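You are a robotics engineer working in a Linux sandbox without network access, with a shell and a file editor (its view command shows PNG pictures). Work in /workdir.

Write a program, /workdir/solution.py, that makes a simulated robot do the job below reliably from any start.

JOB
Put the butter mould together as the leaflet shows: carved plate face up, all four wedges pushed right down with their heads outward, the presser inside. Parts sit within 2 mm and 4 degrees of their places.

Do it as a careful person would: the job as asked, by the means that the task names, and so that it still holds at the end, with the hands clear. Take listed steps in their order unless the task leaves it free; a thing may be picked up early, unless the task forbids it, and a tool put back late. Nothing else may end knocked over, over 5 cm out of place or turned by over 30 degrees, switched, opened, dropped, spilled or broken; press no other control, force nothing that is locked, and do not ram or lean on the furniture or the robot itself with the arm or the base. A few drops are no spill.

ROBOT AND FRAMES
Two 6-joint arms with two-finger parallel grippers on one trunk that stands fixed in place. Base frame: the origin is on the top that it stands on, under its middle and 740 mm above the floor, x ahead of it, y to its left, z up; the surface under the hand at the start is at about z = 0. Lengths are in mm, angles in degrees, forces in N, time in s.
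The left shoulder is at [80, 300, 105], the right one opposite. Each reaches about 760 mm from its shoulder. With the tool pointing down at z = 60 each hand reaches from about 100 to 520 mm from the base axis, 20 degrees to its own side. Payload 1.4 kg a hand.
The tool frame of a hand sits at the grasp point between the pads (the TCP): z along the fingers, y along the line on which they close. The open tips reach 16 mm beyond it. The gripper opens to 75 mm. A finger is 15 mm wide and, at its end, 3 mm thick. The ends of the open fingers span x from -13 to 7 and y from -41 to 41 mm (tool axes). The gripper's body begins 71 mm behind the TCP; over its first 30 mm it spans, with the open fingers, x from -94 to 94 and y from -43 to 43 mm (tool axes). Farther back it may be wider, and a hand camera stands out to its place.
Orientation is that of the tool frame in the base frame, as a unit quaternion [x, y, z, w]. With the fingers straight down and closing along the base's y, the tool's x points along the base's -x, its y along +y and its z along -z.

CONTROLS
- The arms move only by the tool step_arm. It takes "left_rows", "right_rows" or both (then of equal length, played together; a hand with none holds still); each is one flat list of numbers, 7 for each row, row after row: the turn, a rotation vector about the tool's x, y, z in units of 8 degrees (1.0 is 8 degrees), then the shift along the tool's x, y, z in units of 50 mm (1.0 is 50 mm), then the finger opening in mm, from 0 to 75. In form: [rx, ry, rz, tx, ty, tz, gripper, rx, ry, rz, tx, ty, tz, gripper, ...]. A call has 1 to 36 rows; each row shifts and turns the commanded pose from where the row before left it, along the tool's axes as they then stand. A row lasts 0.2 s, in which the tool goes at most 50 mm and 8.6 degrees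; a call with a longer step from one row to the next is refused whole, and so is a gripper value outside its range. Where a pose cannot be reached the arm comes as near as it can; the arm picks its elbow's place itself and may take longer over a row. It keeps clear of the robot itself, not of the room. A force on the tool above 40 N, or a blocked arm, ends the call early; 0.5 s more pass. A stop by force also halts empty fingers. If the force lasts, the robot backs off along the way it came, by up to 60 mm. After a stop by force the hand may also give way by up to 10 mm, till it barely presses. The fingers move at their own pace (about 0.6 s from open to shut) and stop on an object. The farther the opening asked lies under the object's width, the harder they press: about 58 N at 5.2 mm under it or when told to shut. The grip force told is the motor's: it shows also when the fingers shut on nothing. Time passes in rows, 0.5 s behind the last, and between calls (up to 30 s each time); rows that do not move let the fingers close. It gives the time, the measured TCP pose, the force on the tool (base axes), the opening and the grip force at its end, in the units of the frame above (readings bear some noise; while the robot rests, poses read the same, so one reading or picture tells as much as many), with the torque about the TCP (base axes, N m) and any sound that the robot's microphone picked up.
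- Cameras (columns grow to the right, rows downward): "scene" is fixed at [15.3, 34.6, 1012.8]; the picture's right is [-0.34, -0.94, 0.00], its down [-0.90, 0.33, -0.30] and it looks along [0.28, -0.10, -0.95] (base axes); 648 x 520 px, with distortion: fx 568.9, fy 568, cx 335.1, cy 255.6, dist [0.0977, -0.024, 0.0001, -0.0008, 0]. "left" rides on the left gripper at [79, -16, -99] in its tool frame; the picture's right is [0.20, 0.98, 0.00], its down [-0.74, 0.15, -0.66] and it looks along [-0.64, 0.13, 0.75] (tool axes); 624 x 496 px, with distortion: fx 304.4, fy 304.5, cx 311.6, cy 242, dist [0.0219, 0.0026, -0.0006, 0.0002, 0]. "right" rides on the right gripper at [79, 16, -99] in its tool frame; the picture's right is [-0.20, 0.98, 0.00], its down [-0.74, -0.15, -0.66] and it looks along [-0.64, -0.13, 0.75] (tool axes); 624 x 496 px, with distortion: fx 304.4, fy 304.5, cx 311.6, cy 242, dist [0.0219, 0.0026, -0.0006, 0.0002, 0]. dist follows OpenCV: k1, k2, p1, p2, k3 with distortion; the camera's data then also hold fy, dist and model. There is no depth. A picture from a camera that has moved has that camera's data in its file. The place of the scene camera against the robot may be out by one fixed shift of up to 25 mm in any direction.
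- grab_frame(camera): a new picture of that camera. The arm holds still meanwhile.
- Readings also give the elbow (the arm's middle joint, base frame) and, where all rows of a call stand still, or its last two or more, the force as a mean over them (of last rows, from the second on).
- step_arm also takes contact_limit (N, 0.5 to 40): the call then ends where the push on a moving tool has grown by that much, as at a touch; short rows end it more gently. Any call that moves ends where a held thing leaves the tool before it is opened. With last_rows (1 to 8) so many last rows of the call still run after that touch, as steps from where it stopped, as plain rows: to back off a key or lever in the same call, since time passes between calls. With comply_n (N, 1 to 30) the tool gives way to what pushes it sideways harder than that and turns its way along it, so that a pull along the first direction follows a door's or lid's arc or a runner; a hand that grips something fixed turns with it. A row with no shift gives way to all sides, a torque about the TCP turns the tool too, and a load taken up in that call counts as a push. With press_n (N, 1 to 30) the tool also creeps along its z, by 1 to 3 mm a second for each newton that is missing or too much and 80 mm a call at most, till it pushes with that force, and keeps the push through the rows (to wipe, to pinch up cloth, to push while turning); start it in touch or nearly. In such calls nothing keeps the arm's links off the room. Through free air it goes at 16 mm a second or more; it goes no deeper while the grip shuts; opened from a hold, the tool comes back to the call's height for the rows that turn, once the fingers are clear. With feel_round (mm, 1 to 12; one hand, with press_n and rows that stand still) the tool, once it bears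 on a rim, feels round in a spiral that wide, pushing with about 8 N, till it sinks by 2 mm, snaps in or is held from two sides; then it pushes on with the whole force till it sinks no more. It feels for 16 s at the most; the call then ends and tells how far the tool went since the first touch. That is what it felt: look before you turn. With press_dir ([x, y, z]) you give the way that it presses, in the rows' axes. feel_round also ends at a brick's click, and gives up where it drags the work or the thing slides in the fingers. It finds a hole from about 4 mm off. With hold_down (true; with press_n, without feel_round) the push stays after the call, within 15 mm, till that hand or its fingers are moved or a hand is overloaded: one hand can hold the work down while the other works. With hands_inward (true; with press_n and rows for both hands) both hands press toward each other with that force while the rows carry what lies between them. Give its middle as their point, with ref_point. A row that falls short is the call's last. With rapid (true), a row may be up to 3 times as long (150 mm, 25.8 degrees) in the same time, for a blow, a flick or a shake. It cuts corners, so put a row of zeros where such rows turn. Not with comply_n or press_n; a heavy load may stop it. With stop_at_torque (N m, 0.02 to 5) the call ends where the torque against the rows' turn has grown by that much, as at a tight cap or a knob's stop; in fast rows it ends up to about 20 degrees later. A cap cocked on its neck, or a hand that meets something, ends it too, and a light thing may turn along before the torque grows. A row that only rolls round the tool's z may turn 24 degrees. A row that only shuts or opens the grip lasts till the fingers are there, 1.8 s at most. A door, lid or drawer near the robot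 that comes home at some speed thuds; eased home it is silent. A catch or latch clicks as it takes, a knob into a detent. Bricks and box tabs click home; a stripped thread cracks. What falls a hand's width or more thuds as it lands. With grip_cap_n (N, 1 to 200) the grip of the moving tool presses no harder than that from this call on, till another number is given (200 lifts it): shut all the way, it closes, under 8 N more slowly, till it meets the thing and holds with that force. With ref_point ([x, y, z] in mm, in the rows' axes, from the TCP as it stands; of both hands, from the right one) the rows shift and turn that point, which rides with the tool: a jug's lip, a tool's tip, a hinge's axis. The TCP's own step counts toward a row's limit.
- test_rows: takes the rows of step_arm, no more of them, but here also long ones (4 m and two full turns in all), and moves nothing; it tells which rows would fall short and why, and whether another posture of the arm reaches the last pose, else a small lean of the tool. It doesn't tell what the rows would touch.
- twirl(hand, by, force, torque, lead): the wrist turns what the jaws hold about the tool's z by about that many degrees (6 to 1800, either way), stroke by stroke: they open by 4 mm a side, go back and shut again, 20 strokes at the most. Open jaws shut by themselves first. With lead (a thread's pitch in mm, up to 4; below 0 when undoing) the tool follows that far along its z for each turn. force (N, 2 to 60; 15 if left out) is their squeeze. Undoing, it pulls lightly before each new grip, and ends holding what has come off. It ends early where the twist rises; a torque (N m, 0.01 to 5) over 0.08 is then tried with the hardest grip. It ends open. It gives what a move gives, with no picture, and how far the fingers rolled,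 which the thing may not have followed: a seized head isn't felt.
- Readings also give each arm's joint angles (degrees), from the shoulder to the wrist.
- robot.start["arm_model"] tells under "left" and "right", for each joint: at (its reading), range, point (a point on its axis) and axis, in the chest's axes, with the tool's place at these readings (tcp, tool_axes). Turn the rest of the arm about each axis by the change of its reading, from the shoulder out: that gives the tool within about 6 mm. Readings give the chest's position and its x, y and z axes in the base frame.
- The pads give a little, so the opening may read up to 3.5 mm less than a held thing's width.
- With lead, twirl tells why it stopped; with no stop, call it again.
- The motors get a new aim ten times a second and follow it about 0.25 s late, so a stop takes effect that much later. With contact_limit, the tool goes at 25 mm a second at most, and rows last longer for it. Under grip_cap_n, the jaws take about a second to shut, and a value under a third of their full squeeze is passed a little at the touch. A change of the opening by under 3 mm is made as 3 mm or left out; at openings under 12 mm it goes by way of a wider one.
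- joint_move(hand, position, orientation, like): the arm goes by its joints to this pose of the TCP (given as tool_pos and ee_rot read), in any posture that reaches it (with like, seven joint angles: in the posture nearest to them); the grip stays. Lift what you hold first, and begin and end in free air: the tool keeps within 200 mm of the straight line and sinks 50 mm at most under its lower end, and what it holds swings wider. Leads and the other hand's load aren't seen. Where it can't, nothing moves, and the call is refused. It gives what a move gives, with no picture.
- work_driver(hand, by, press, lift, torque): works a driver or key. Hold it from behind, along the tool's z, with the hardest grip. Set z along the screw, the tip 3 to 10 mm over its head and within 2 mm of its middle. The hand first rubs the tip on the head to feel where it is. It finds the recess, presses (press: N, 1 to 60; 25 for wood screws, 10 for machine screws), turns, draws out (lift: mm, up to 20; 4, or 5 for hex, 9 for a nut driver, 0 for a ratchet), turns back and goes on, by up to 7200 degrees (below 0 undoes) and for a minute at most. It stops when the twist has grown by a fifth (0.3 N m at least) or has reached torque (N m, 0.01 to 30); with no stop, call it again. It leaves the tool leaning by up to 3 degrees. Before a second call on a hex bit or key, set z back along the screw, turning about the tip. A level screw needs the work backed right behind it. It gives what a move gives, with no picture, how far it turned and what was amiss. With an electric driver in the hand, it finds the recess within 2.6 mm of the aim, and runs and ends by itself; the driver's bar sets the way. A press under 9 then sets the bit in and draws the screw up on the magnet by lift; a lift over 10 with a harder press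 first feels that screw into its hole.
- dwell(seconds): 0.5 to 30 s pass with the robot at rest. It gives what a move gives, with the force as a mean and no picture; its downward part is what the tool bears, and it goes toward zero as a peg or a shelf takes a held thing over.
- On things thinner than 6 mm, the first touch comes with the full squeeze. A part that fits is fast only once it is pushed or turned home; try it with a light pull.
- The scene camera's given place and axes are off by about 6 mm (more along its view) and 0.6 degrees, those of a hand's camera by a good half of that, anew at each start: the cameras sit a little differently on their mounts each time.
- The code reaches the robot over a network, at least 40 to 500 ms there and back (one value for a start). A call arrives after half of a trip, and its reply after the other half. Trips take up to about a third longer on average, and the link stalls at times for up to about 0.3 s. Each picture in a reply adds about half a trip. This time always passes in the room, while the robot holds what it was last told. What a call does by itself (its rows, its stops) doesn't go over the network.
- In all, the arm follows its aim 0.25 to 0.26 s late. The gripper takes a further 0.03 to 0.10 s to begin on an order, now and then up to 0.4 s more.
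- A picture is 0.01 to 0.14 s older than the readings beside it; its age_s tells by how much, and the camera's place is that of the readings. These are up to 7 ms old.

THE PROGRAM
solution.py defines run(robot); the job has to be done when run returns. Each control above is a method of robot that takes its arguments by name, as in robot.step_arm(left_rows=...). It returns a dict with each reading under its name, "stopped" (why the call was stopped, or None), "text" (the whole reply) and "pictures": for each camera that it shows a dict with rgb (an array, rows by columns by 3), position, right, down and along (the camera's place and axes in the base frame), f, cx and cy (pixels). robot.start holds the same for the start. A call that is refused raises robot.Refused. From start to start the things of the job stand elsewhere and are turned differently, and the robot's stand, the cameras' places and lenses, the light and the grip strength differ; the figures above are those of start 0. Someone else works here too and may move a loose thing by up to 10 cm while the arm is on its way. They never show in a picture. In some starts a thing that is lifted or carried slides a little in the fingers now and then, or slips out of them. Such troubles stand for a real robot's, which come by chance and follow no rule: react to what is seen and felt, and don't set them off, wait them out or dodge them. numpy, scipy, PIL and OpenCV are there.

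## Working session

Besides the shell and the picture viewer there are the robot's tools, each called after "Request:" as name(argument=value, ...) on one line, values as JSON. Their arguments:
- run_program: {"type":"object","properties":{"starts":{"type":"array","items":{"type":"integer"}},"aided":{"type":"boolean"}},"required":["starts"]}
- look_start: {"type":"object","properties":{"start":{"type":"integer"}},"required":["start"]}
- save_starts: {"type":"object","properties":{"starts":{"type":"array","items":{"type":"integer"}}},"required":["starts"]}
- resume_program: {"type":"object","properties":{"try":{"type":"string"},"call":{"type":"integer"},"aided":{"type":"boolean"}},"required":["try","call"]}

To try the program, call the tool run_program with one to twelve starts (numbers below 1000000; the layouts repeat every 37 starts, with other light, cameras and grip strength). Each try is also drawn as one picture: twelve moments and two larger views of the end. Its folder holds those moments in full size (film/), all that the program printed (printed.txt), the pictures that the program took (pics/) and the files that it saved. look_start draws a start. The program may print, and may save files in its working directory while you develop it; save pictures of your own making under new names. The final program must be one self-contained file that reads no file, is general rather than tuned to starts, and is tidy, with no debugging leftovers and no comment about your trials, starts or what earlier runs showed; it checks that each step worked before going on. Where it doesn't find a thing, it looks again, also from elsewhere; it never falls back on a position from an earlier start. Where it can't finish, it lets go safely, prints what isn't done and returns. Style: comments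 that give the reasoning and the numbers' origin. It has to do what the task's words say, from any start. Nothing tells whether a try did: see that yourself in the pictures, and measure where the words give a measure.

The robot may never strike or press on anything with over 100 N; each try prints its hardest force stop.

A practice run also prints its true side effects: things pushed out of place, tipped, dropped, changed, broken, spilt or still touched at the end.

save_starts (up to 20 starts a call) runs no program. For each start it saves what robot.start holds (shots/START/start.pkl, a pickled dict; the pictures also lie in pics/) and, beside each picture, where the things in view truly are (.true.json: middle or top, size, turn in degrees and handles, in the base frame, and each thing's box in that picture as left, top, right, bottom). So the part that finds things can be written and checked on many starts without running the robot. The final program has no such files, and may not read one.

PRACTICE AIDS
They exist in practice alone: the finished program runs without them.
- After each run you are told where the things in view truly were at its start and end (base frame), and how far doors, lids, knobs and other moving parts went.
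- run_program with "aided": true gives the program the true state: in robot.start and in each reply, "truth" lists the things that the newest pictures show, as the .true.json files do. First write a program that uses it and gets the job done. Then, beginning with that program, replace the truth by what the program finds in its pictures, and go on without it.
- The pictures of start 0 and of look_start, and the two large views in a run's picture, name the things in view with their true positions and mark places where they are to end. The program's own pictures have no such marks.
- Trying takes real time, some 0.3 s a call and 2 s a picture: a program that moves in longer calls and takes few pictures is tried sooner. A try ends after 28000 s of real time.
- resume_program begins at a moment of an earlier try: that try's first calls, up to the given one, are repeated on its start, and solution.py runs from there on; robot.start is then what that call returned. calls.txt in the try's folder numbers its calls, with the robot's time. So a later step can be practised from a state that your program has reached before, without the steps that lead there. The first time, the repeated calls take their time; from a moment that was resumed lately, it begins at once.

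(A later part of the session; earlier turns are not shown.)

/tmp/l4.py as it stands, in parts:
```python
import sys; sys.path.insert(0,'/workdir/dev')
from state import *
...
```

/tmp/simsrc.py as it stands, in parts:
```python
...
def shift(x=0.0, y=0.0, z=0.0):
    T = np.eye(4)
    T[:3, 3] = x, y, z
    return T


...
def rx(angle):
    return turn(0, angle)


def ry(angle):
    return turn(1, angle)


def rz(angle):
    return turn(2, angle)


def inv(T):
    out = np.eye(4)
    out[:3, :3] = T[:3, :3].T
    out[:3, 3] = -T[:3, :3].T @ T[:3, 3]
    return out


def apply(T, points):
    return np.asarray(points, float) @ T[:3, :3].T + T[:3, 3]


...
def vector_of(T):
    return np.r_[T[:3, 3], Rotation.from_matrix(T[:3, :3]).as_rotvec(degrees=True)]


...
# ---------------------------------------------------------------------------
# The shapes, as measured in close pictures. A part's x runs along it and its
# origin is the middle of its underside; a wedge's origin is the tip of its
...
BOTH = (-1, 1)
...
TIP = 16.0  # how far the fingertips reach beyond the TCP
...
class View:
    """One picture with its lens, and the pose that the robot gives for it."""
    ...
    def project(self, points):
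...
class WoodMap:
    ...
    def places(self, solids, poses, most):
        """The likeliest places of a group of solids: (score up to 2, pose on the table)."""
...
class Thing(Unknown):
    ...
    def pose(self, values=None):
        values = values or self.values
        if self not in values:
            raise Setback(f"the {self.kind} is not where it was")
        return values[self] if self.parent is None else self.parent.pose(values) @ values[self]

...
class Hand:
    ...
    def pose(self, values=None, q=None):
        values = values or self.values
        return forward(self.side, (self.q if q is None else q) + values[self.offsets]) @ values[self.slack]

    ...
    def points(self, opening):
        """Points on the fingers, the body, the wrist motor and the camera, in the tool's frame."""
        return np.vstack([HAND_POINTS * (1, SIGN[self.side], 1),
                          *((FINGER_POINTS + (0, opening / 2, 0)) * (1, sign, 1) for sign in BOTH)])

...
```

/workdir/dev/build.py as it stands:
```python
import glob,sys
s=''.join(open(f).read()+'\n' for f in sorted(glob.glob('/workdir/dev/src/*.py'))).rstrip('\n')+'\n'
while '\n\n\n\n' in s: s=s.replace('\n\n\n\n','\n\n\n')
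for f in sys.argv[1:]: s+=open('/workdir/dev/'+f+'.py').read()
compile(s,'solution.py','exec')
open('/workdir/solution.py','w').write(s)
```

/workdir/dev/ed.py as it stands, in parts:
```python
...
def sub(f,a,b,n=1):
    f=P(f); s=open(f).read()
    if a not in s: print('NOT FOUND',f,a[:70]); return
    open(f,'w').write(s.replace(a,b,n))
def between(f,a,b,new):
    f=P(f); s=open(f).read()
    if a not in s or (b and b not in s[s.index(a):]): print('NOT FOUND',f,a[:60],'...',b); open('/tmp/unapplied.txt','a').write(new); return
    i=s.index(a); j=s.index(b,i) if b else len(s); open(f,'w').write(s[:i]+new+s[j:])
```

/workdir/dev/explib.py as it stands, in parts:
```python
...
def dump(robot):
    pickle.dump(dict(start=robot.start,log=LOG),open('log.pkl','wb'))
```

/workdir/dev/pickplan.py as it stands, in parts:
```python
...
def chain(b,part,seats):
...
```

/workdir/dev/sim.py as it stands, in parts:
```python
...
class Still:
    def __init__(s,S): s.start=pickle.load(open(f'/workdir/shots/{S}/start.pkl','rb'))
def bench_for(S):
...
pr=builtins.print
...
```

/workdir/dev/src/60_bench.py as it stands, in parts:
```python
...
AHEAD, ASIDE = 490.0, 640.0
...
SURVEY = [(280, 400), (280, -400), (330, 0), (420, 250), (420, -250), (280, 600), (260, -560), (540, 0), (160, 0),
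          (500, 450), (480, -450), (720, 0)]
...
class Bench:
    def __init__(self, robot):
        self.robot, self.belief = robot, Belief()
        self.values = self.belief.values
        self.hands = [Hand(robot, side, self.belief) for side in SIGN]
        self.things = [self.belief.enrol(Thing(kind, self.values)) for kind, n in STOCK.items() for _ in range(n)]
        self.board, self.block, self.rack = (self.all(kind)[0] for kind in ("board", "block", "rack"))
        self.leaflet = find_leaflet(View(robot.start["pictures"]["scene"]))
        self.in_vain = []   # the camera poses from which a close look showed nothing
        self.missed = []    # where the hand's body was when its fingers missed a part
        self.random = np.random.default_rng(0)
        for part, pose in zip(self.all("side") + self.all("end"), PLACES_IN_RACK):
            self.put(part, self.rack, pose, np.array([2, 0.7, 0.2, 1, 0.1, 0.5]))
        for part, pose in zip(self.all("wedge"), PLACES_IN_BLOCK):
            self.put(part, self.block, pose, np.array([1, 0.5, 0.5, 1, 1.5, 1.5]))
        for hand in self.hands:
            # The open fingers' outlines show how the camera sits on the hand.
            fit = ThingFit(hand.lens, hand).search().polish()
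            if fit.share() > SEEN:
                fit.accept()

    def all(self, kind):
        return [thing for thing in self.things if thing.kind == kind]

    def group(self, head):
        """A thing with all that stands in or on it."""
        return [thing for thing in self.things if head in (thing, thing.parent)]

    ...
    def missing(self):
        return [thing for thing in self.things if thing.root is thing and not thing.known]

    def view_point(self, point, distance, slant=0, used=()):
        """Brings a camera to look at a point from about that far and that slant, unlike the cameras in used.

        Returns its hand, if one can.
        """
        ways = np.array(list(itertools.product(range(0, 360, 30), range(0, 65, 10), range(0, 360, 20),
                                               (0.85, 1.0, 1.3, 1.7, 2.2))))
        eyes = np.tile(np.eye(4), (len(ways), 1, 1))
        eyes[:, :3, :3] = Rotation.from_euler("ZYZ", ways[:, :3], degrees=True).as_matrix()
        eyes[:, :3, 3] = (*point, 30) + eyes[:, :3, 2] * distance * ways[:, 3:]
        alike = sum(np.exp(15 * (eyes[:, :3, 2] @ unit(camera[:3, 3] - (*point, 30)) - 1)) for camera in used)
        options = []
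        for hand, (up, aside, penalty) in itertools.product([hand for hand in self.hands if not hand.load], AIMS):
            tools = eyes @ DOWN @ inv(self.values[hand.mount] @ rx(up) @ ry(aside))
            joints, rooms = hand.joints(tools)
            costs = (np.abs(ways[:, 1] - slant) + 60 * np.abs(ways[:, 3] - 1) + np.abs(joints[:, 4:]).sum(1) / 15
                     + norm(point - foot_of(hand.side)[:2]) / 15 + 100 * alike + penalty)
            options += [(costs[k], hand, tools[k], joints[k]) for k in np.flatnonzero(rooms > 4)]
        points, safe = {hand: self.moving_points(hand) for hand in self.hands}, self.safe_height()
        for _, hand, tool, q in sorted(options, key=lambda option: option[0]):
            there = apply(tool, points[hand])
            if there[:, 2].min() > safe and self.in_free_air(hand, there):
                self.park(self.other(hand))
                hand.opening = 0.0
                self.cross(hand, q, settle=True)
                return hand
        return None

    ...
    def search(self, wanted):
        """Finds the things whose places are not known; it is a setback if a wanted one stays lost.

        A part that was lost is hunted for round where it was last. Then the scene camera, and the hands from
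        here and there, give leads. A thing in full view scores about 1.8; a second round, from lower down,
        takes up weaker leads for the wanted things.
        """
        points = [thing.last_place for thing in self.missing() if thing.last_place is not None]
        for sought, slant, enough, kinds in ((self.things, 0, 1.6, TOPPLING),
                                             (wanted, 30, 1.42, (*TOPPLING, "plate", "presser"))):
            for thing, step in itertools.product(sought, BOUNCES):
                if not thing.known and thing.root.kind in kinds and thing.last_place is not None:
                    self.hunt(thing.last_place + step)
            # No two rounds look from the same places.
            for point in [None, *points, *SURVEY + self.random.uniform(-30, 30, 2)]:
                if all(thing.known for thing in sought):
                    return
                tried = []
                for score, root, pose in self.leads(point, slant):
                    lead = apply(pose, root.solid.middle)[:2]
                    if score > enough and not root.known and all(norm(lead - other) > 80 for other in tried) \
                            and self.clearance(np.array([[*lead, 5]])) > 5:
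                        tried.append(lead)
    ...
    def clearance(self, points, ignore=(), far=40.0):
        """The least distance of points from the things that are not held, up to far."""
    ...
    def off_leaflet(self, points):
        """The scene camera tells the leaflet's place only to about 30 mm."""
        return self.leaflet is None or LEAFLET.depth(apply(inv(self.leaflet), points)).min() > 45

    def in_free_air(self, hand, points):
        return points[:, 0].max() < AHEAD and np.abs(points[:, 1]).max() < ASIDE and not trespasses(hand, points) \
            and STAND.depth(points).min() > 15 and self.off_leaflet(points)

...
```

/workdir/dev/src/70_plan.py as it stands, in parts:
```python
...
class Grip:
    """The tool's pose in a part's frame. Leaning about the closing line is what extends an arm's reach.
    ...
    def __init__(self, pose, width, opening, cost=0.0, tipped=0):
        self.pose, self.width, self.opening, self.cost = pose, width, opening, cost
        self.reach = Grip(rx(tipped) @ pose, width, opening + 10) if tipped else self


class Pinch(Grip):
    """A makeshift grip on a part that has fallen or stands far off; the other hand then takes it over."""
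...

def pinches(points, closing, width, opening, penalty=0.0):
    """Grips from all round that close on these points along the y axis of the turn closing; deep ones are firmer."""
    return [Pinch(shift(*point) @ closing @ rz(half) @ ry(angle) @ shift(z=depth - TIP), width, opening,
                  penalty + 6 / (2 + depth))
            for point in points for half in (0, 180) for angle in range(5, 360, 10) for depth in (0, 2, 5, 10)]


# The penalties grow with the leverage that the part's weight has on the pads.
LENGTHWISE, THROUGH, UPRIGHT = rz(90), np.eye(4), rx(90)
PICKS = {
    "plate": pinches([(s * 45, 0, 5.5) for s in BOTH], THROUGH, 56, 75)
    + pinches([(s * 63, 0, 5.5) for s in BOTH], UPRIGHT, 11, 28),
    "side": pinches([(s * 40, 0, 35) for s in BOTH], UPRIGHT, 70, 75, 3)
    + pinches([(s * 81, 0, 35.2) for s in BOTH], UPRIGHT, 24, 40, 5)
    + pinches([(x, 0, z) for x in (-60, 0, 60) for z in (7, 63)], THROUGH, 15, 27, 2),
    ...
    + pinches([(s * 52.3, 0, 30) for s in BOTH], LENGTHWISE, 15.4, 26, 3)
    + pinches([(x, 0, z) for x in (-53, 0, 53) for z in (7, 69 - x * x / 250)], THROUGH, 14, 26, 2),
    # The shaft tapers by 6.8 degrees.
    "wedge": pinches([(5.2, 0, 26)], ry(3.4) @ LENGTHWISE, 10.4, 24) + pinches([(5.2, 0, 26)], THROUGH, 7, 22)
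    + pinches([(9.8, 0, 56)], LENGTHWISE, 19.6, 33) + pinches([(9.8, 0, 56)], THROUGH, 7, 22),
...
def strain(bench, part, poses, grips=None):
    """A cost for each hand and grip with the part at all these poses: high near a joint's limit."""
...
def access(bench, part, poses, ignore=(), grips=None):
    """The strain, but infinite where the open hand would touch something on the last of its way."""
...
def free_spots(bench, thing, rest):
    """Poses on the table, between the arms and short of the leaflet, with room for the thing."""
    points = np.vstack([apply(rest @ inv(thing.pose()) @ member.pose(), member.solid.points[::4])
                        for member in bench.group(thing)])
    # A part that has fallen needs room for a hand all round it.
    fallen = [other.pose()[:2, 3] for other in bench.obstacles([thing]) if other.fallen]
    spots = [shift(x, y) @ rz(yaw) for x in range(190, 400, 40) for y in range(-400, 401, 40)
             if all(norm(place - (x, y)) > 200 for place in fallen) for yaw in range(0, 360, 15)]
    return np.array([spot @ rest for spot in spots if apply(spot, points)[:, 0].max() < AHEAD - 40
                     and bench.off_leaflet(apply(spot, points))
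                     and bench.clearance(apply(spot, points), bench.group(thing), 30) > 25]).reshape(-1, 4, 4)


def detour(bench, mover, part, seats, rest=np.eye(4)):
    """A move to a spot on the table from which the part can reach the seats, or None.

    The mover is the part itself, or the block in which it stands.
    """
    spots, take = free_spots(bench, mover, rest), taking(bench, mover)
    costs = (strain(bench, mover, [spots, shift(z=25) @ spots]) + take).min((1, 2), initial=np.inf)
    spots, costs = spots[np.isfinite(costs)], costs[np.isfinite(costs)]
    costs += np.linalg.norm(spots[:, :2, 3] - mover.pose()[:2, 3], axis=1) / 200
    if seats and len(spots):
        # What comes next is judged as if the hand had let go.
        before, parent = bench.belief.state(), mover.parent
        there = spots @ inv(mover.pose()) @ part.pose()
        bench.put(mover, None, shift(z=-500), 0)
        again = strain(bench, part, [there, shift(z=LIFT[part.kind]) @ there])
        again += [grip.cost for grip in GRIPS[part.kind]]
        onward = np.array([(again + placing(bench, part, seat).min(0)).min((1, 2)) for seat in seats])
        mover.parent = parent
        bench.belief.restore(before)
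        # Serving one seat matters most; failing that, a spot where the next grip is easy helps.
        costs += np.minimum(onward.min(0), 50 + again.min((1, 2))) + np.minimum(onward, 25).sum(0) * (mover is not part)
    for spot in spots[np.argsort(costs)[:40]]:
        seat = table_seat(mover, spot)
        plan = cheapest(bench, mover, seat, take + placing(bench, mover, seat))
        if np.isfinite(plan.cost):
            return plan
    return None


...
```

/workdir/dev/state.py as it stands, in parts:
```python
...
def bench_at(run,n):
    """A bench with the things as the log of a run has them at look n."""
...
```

```bash
cd /workdir; cat > /tmp/lf4.py <<'EOF'
import sys; sys.path.insert(0,'/workdir/dev')
from sim import *
ims=[]
for S in [38,1000,1037,1074,1111,1148]:
    st=pickle.load(open(f'shots/{S}/start.pkl','rb')); v=View(st['pictures']['scene']); im=np.ascontiguousarray(v.rgb[:,:,::-1].astype(np.uint8))
    for y,c in ((-400,(0,255,0)),(-500,(0,0,255)),(-600,(255,0,0)),(400,(0,255,0))):
        P=apply(inv(v.given),[(x,y,0) for x in range(0,1000,50)]); cv2.polylines(im,[np.int32(v.project(P[P[:,2]>100]))],False,c,1)
    cv2.putText(im,str(S)+str(v.given[:3,3].round()),(5,510),0,.7,(0,255,255),2); ims.append(im)
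M=np.vstack([np.hstack(ims[i:i+3]) for i in range(0,6,3)]); cv2.imwrite('v/m.jpg',cv2.resize(M,None,fx=.9,fy=.9,interpolation=cv2.INTER_AREA))
EOF
python3 /tmp/lf4.py; python3 - <<'EOF'
import pickle
LAY=pickle.load(open('/workdir/dev/layouts.pkl','rb'))
LAY[1].append(dict(name='drying rack',centre=[761,63,10],foot_top_z=[0,20],yaw=-86.,size=[190,110,20]))
pickle.dump(LAY,open('/workdir/dev/layouts.pkl','wb'))
EOF
python3 /tmp/l4.py | tail -n +8
```

```text
[779.49  52.79   8.1    0.09  -0.     5.65]
    4.3 2.0 left -57 60 0 0 68 [-29.  64.  42.  11.  31.  12.]
    3.5 2.0 left -54 60 0 0 68 [-29.  66.  40.  13.  31.  12.]
    9.0 0.0 left -57 58 -10 0 68 [-27.  59.  53.   3.  19.   6.]
    8.8 2.0 left -57 60 -10 0 68 [-27.  59.  53.   4.  19.   6.]
    10.0 1.6 left -57 60 0 -10 68 [-27.  58.  55.   3.  25.  20.]
    9.2 1.6 left -54 60 0 -10 68 [-26.  59.  53.   4.  25.  20.]
    13.4 0.9 left -57 58 -20 -10 68 [-21.  55.  61.  -2.   1.   9.]
    13.3 2.8 left -57 60 -20 -10 68 [-21.  55.  61.  -2.   1.   9.]
    -2.2 0.0 right -57 58 10 0 68 [ 30.  79.  14.  24. -13.  -6.]
    -2.3 2.0 right -57 60 10 0 68 [ 30.  79.  14.  25. -13.  -6.]
    -1.2 1.6 right -57 60 0 10 68 [ 29.  79.  14.  25. -18. -19.]
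    -2.1 1.6 right -54 60 0 10 68 [ 29.  79.  14.  25. -18. -19.]
    0.7 0.1 right -57 58 10 10 68 [ 27.  72.  29.  16.  -7. -14.]
    0.6 2.1 right -57 60 10 10 68 [ 27.  72.  28.  17.  -7. -14.]
[784.44   0.94   8.07   0.04   0.02   5.62]
    -0.4 0.1 left -57 58 -10 0 68 [-31.  76.  20.  20.  23.   8.]
    -0.6 2.1 left -57 60 -10 0 68 [-31.  76.  19.  21.  23.   8.]
    0.6 1.7 left -57 60 0 -10 68 [-31.  72.  28.  17.  29.  22.]
    -0.2 1.7 left -54 60 0 -10 68 [-31.  74.  23.  20.  29.  22.]
    5.5 0.9 left -57 58 -20 -10 68 [-26.  64.  45.   6.   6.  11.]
    5.4 2.8 left -57 60 -20 -10 68 [-26.  63.  45.   6.   6.  11.]
    1.6 0.1 right -57 58 0 0 68 [ 27.  70.  33.  16. -20.  -9.]
    1.5 2.1 right -57 60 0 0 68 [ 27.  70.  32.  17. -20.  -9.]
    4.4 0.1 right -57 58 10 0 68 [25. 65. 42. 10. -9. -4.]
    4.3 2.1 right -57 60 10 0 68 [25. 65. 42. 11. -9. -4.]
    5.5 1.7 right -57 60 0 10 68 [ 25.  64.  45.   9. -14. -17.]
    4.6 1.7 right -54 60 0 10 68 [ 25.  65.  43.  10. -14. -17.]
    6.5 0.2 right -57 58 10 10 68 [ 22.  63.  47.   7.  -2. -12.]
    6.4 2.2 right -57 60 10 10 68 [ 22.  63.  47.   7.  -2. -12.]
```

View /workdir/v/m.jpg

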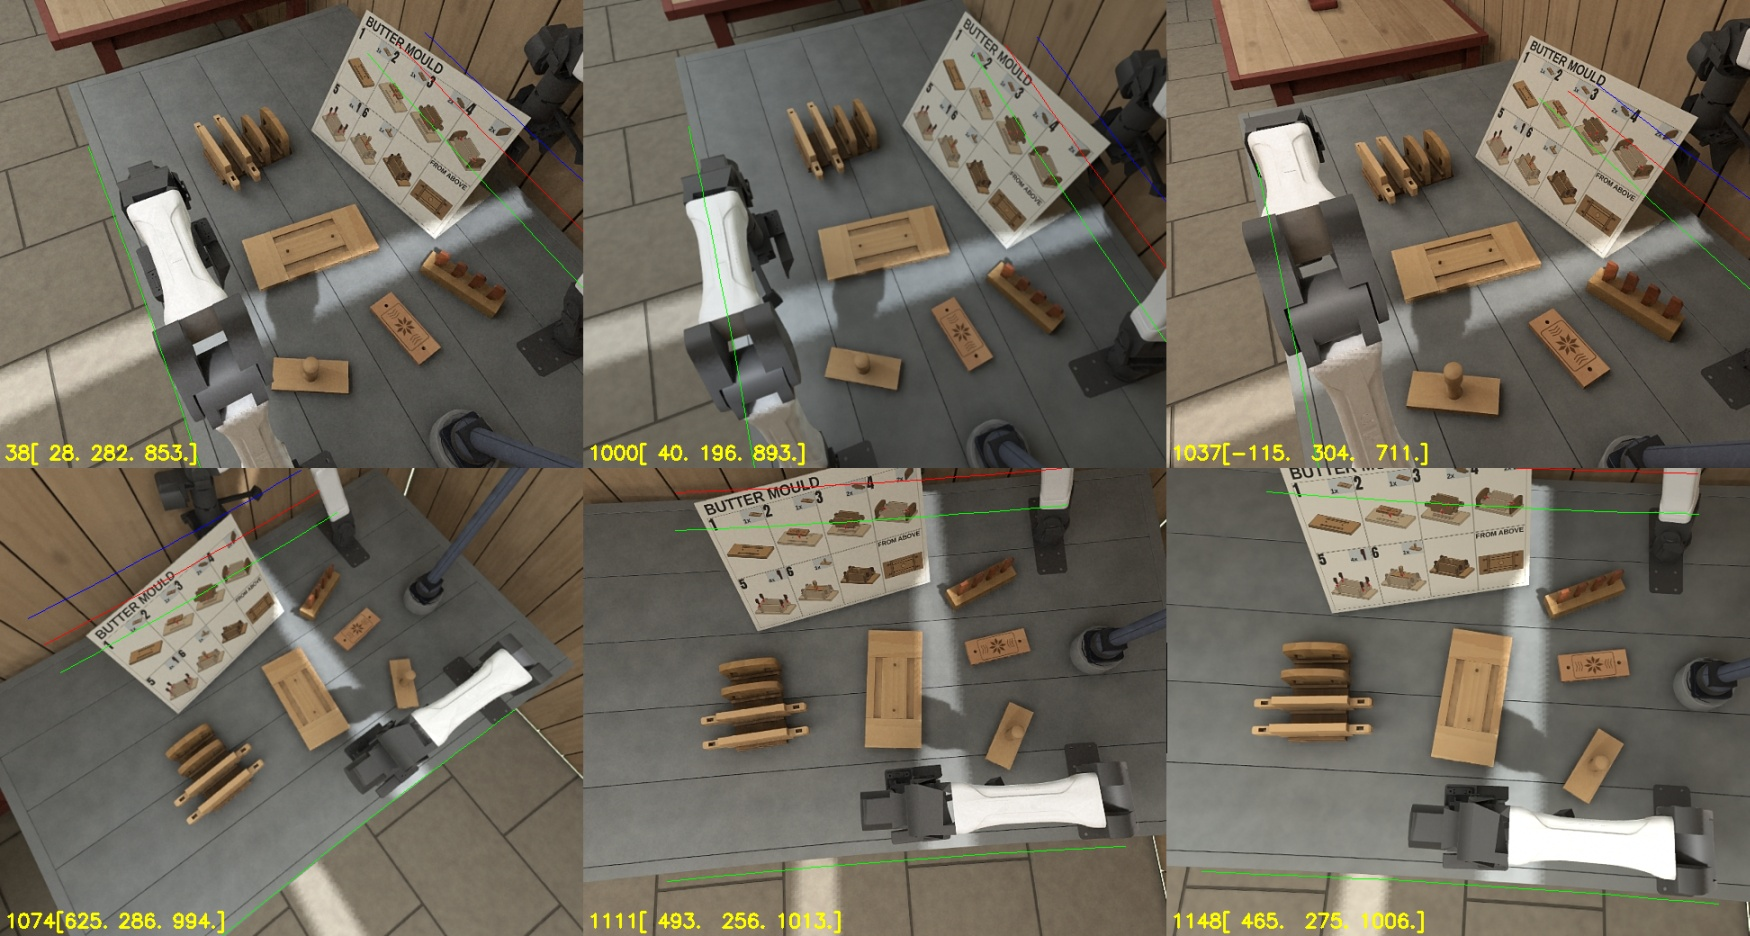

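```bash
cd /workdir; cat > /tmp/e.py <<'EOF'
import sys; sys.path.insert(0,'/workdir/dev')
from ed import *
sub('60_bench.py','''        self.in_vain = []''','''        # With the leaflet side on, the robot stands at the top's narrow end, between its edge and the wall.
        self.aside = 420.0 if self.leaflet is not None and abs(self.leaflet[1, 1]) > 0.7 else ASIDE
        self.in_vain = []''')
sub('60_bench.py','''            if there[:, 2].min() > safe and self.in_free_air(hand, there):''','''            if there[:, 2].min() > safe and np.abs(there[:, 1]).max() < self.aside and self.in_free_air(hand, there):''')
sub('60_bench.py','''        points = [thing.last_place for thing in self.missing() if thing.last_place is not None]
        for sought''','''        def points():
            yield None
            yield from [thing.last_place for thing in self.missing() if thing.last_place is not None]
            # No two rounds look from the same places.
            yield from SURVEY + self.random.uniform(-30, 30, 2)

        for sought''')
sub('60_bench.py','''            # No two rounds look from the same places.
            for point in [None, *points, *SURVEY + self.random.uniform(-30, 30, 2)]:''','''            for point in points():''')
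between('70_plan.py','    return np.array([spot @ rest for spot','def detour','''
    def fits(there):
        return there[:, 0].max() < AHEAD - 40 and np.abs(there[:, 1]).max() < bench.aside - 60 \\
            and bench.off_leaflet(there) and bench.clearance(there, bench.group(thing), 30) > 25

    return np.array([spot @ rest for spot in spots if fits(apply(spot, points))]).reshape(-1, 4, 4)


''')
between('70_plan.py','def pinches(','# The penalties','''def pinches(points, closing, width, opening, penalty=0.0, tips=(0,), angles=range(5, 360, 10)):
    """Grips from all round that close on these points along the y axis of the turn closing; deep ones are firmer."""
    return [Pinch(shift(*point) @ closing @ rz(half) @ ry(angle) @ shift(z=depth - TIP), width, opening,
                  penalty + 6 / (2 + depth), tipped)
            for point, half, angle, depth, tipped in itertools.product(points, (0, 180), angles, (0, 2, 5, 10), tips)]


''')
sub('70_plan.py','''for z in (7, 69 - x * x / 250)], THROUGH, 14, 26, 2),''','''for z in (7, 69 - x * x / 250)], THROUGH, 14, 26, 2)
    # Tipped toward its arm, and leaning till the camera is 3 mm over the top, a hand reaches 20 mm farther.
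    + pinches([(s * 53, 0, 59) for s in BOTH], THROUGH, 14, 38, 4, (-12, 12), (-113, 113)),''')
sub('70_plan.py','Grip(rx(tipped) @ pose, width, opening + 10) if','type(self)(rx(tipped) @ pose, width, opening + 10) if')
EOF
python3 /tmp/e.py; cat > /tmp/l5.py <<'EOF'
import sys; sys.path.insert(0,'/workdir/dev')
from state import *
from pickplan import chain
for run in ('028_start1','028_start38'):
  log=pickle.load(open(f'runs/{run}/log.pkl','rb'))
  b,hand,steps=bench_at(run,len(log)-1)
  for h in b.hands: b.values[h.slack]=np.eye(4)
  for part in b.all('end'):
    grips=[g.reach for g in PICKS['end']]; c=strain(b,part,[part.pose()],grips); l=strain(b,part,[shift(z=18)@part.pose()],grips); a=access(b,part,[part.pose()],(),grips)
    for h,g in zip(*np.nonzero(np.isfinite(c))):
        T=part.pose()@grips[g].pose; P=apply(T,b.hands[h].points(grips[g].opening))
        if P[:,2].min()>0: pr(h,vector_of(grips[g].pose)[:3],round(np.degrees(np.arccos(-T[2,2]))),(12/c[h,g]).round(1),(12/l[h,g]).round(1),a[h,g].round(1),round(b.clearance(P),1),P[:,2].min().round(1))
  for k in range(2): pr(chain(b,b.all('end')[0],steps[2]))
EOF
python3 /tmp/l5.py
```

```text
0 [-67.73  13.57  63.83] 68 9.2 7.8 1.3 2.9 2.8
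0 [-65.89  13.4   63.06] 68 8.7 7.4 1.4 3.0 2.1
0 [-63.13  13.16  61.91] 68 7.9 6.6 1.5 3.2 0.9
1 [-67.73 -13.57  63.83] 68 4.2 2.9 2.9 2.9 2.8
1 [-65.89 -13.4   63.06] 68 3.6 2.3 3.3 3.0 2.1
1 [-63.13 -13.16  61.91] 68 2.8 1.6 4.3 3.2 0.9
PICK l w14 lean67 c10 2s | HO>r w14 c3 leans 57/56 0s | SEAT r w14 lean19 c1 0s
PICK r w14 lean66 c13 1s | HO>l w14 c2 leans 63/68 0s | SEAT l w14 lean14 c1 0s
0 [-67.73  13.57  63.83] 67 9.1 7.8 1.3 2.9 3.0
0 [-65.89  13.4   63.06] 67 8.6 7.3 1.4 3.0 2.2
0 [-63.13  13.16  61.91] 67 7.9 6.6 1.5 3.2 1.1
1 [-67.73 -13.57  63.83] 68 4.0 2.7 3.0 2.9 2.9
1 [-65.89 -13.4   63.06] 68 3.5 2.2 3.4 3.0 2.1
1 [-63.13 -13.16  61.91] 68 2.7 1.4 4.5 3.2 1.0
PICK l w14 lean66 c10 2s | HO>r w14 c3 leans 57/56 0s | SEAT r w14 lean19 c1 0s
PICK r w14 lean67 c13 1s | HO>l w14 c2 leans 63/70 0s | SEAT l w14 lean14 c1 0s
```

```bash
cd /workdir; python3 dev/build.py debug; python3 dev/dry.py 1 | tail -2
```

```text
 0.    63.3    0. / HANDOVER c106 t212 end to left width 14 [   5.     -0.     6 / INSPECTED c298 t529 [ 0.  0. 27.] / END c299 t531 real 33
t 531.1999999999838
```

Request:
run_program(starts=[1,38,1000,1074], aided=true)

```text
start 1: the program ran to its end; ended at 1059 s after 512 calls; force stops 0; side effects: none; picture: runs/029_start1/film.png
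truly, at the start (base frame, mm): mould board middle [455.0, 48.0, 12.0], turned 84.0 degrees; carved plate middle [212.0, -32.0, 6.0], turned -171.0 degrees; mould side middle [755.0, 141.0, 43.0], turned -176.0 degrees; arched mould end middle [763.0, 37.0, 46.0], turned -86.0 degrees; wedge middle [284.0, -160.0, 43.0], turned -156.0 degrees; wedge middle [250.0, -175.0, 43.0], turned -156.0 degrees; mould side middle [759.0, 89.0, 43.0], turned -176.0 degrees; arched mould end middle [767.0, -15.0, 46.0], turned -86.0 degrees; wedge middle [215.0, -190.0, 43.0], turned -156.0 degrees; wedge middle [180.0, -206.0, 43.0], turned -156.0 degrees; butter presser middle [212.0, 174.0, 42.0], turned -120.0 degrees; butter mould leaflet middle [575.0, -252.0, 133.0], turned -167.0 degrees; wedge block middle [235.0, -181.0, 15.0], turned -156.0 degrees
truly, at the end (base frame, mm): mould board middle [455.0, 48.0, 12.0], turned 84.0 degrees; carved plate middle [455.0, 48.0, 22.0], turned -96.0 degrees; mould side middle [418.0, 51.0, 46.0], turned 84.0 degrees; arched mould end middle [447.0, -29.0, 54.0], turned 84.0 degrees; wedge middle [409.0, -43.0, 57.0], turned -96.0 degrees; wedge middle [482.0, -51.0, 57.0], turned -95.0 degrees; mould side middle [491.0, 44.0, 46.0], turned 84.0 degrees; arched mould end middle [463.0, 125.0, 54.0], turned 84.0 degrees; wedge middle [501.0, 138.0, 57.0], turned 84.0 degrees; wedge middle [428.0, 146.0, 57.0], turned 85.0 degrees; butter presser middle [456.0, 48.0, 69.0], turned -96.0 degrees; wedge block middle [236.0, -181.0, 15.0], turned -156.0 degrees
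47   0. / HANDOVER c226 t497 end to left width 14 [   5.     -0.     6 / INSPECTED c511 t1053 [-0.46  0.95 27.18] / END c512 t1059 real 1130

start 38: the program ran to its end; ended at 1212 s after 549 calls; force stops 0; side effects: none; picture: runs/029_start38/film.png
truly, at the start (base frame, mm): mould board middle [455.0, 48.0, 12.0], turned 84.0 degrees; carved plate middle [212.0, -32.0, 6.0], turned -171.0 degrees; mould side middle [755.0, 141.0, 43.0], turned -176.0 degrees; arched mould end middle [763.0, 37.0, 46.0], turned -86.0 degrees; wedge middle [284.0, -160.0, 43.0], turned -156.0 degrees; wedge middle [250.0, -175.0, 43.0], turned -156.0 degrees; mould side middle [759.0, 89.0, 43.0], turned -176.0 degrees; arched mould end middle [767.0, -15.0, 46.0], turned -86.0 degrees; wedge middle [215.0, -190.0, 43.0], turned -156.0 degrees; wedge middle [180.0, -206.0, 43.0], turned -156.0 degrees; butter presser middle [212.0, 174.0, 42.0], turned -120.0 degrees; butter mould leaflet middle [575.0, -252.0, 133.0], turned -167.0 degrees; wedge block middle [235.0, -181.0, 15.0], turned -156.0 degrees
truly, at the end (base frame, mm): mould board middle [455.0, 48.0, 12.0], turned 84.0 degrees; mould side middle [419.0, 51.0, 46.0], turned 84.0 degrees; arched mould end middle [447.0, -29.0, 54.0], turned 84.0 degrees; wedge middle [409.0, -43.0, 57.0], turned -96.0 degrees; wedge middle [482.0, -51.0, 57.0], turned -96.0 degrees; mould side middle [491.0, 44.0, 46.0], turned 84.0 degrees; arched mould end middle [464.0, 125.0, 54.0], turned 84.0 degrees; wedge middle [429.0, 146.0, 57.0], turned 84.0 degrees; wedge middle [502.0, 138.0, 57.0], turned 84.0 degrees; butter presser middle [455.0, 48.0, 69.0], turned -96.0 degrees; wedge block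 middle [238.0, -181.0, 15.0], turned -156.0 degrees
47   0. / HANDOVER c261 t648 end to left width 14 [   5.     -0.     6 / INSPECTED c548 t1207 [ 0.33  0.41 27.18] / END c549 t1212 real 1289

start 1000: the program ran to its end; ended at 977 s after 507 calls; force stops 0; side effects: none; picture: runs/029_start1000/film.png
truly, at the start (base frame, mm): mould board middle [455.0, 48.0, 12.0], turned 84.0 degrees; carved plate middle [212.0, -32.0, 6.0], turned -171.0 degrees; mould side middle [755.0, 141.0, 43.0], turned -176.0 degrees; arched mould end middle [763.0, 37.0, 46.0], turned -86.0 degrees; wedge middle [284.0, -160.0, 43.0], turned -156.0 degrees; wedge middle [250.0, -175.0, 43.0], turned -156.0 degrees; mould side middle [759.0, 89.0, 43.0], turned -176.0 degrees; arched mould end middle [767.0, -15.0, 46.0], turned -86.0 degrees; wedge middle [215.0, -190.0, 43.0], turned -156.0 degrees; wedge middle [180.0, -206.0, 43.0], turned -156.0 degrees; butter presser middle [212.0, 174.0, 42.0], turned -120.0 degrees; butter mould leaflet middle [575.0, -252.0, 133.0], turned -167.0 degrees; wedge block middle [235.0, -181.0, 15.0], turned -156.0 degrees
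truly, at the end (base frame, mm): mould board middle [455.0, 48.0, 12.0], turned 84.0 degrees; mould side middle [418.0, 52.0, 46.0], turned 84.0 degrees; arched mould end middle [447.0, -29.0, 54.0], turned 84.0 degrees; wedge middle [409.0, -43.0, 57.0], turned -96.0 degrees; wedge middle [482.0, -50.0, 57.0], turned -96.0 degrees; mould side middle [491.0, 44.0, 46.0], turned 84.0 degrees; arched mould end middle [463.0, 125.0, 54.0], turned 84.0 degrees; wedge middle [428.0, 146.0, 57.0], turned 85.0 degrees; wedge middle [501.0, 139.0, 57.0], turned 84.0 degrees; butter presser middle [455.0, 47.0, 69.0], turned -96.0 degrees; wedge block middle [235.0, -181.0, 15.0], turned -156.0 degrees
4.47   0. / HANDOVER c221 t462 end to left width 14 [   5.     -0.     6 / INSPECTED c506 t971 [ 0.57  0.   27.16] / END c507 t977 real 1069

start 1074: the program ran to its end; ended at 2027 s after 816 calls; force stops 0; side effects: none; picture: runs/029_start1074/film.png
truly, at the start (base frame, mm): mould board middle [455.0, 48.0, 12.0], turned 84.0 degrees; carved plate middle [212.0, -32.0, 6.0], turned -171.0 degrees; mould side middle [755.0, 141.0, 43.0], turned -176.0 degrees; arched mould end middle [763.0, 37.0, 46.0], turned -86.0 degrees; wedge middle [284.0, -160.0, 43.0], turned -156.0 degrees; wedge middle [250.0, -175.0, 43.0], turned -156.0 degrees; mould side middle [759.0, 89.0, 43.0], turned -176.0 degrees; arched mould end middle [767.0, -15.0, 46.0], turned -86.0 degrees; wedge middle [215.0, -190.0, 43.0], turned -156.0 degrees; wedge middle [180.0, -206.0, 43.0], turned -156.0 degrees; butter presser middle [212.0, 174.0, 42.0], turned -120.0 degrees; butter mould leaflet middle [575.0, -252.0, 133.0], turned -167.0 degrees; wedge block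 middle [235.0, -181.0, 15.0], turned -156.0 degrees; drying rack middle [761.0, 63.0, 10.0], turned -86.0 degrees
truly, at the end (base frame, mm): mould board middle [455.0, 47.0, 12.0], turned 84.0 degrees; mould side middle [419.0, 51.0, 46.0], turned 84.0 degrees; arched mould end middle [448.0, -30.0, 54.0], turned 84.0 degrees; wedge middle [409.0, -44.0, 57.0], turned -96.0 degrees; wedge middle [482.0, -51.0, 57.0], turned -96.0 degrees; mould side middle [491.0, 44.0, 46.0], turned 84.0 degrees; arched mould end middle [463.0, 125.0, 54.0], turned 84.0 degrees; wedge middle [428.0, 146.0, 57.0], turned 84.0 degrees; wedge middle [501.0, 138.0, 57.0], turned 84.0 degrees; butter presser middle [456.0, 47.0, 69.0], turned -96.0 degrees; wedge block middle [237.0, -181.0, 15.0], turned -156.0 degrees
0.85  0.74 27.15] / LAID c805 t1966 side board [508.  52.  45.] tilt 2 / INSPECTED c815 t2021 [ 0.92  0.66 27.22] / END c816 t2027 real 2027
```

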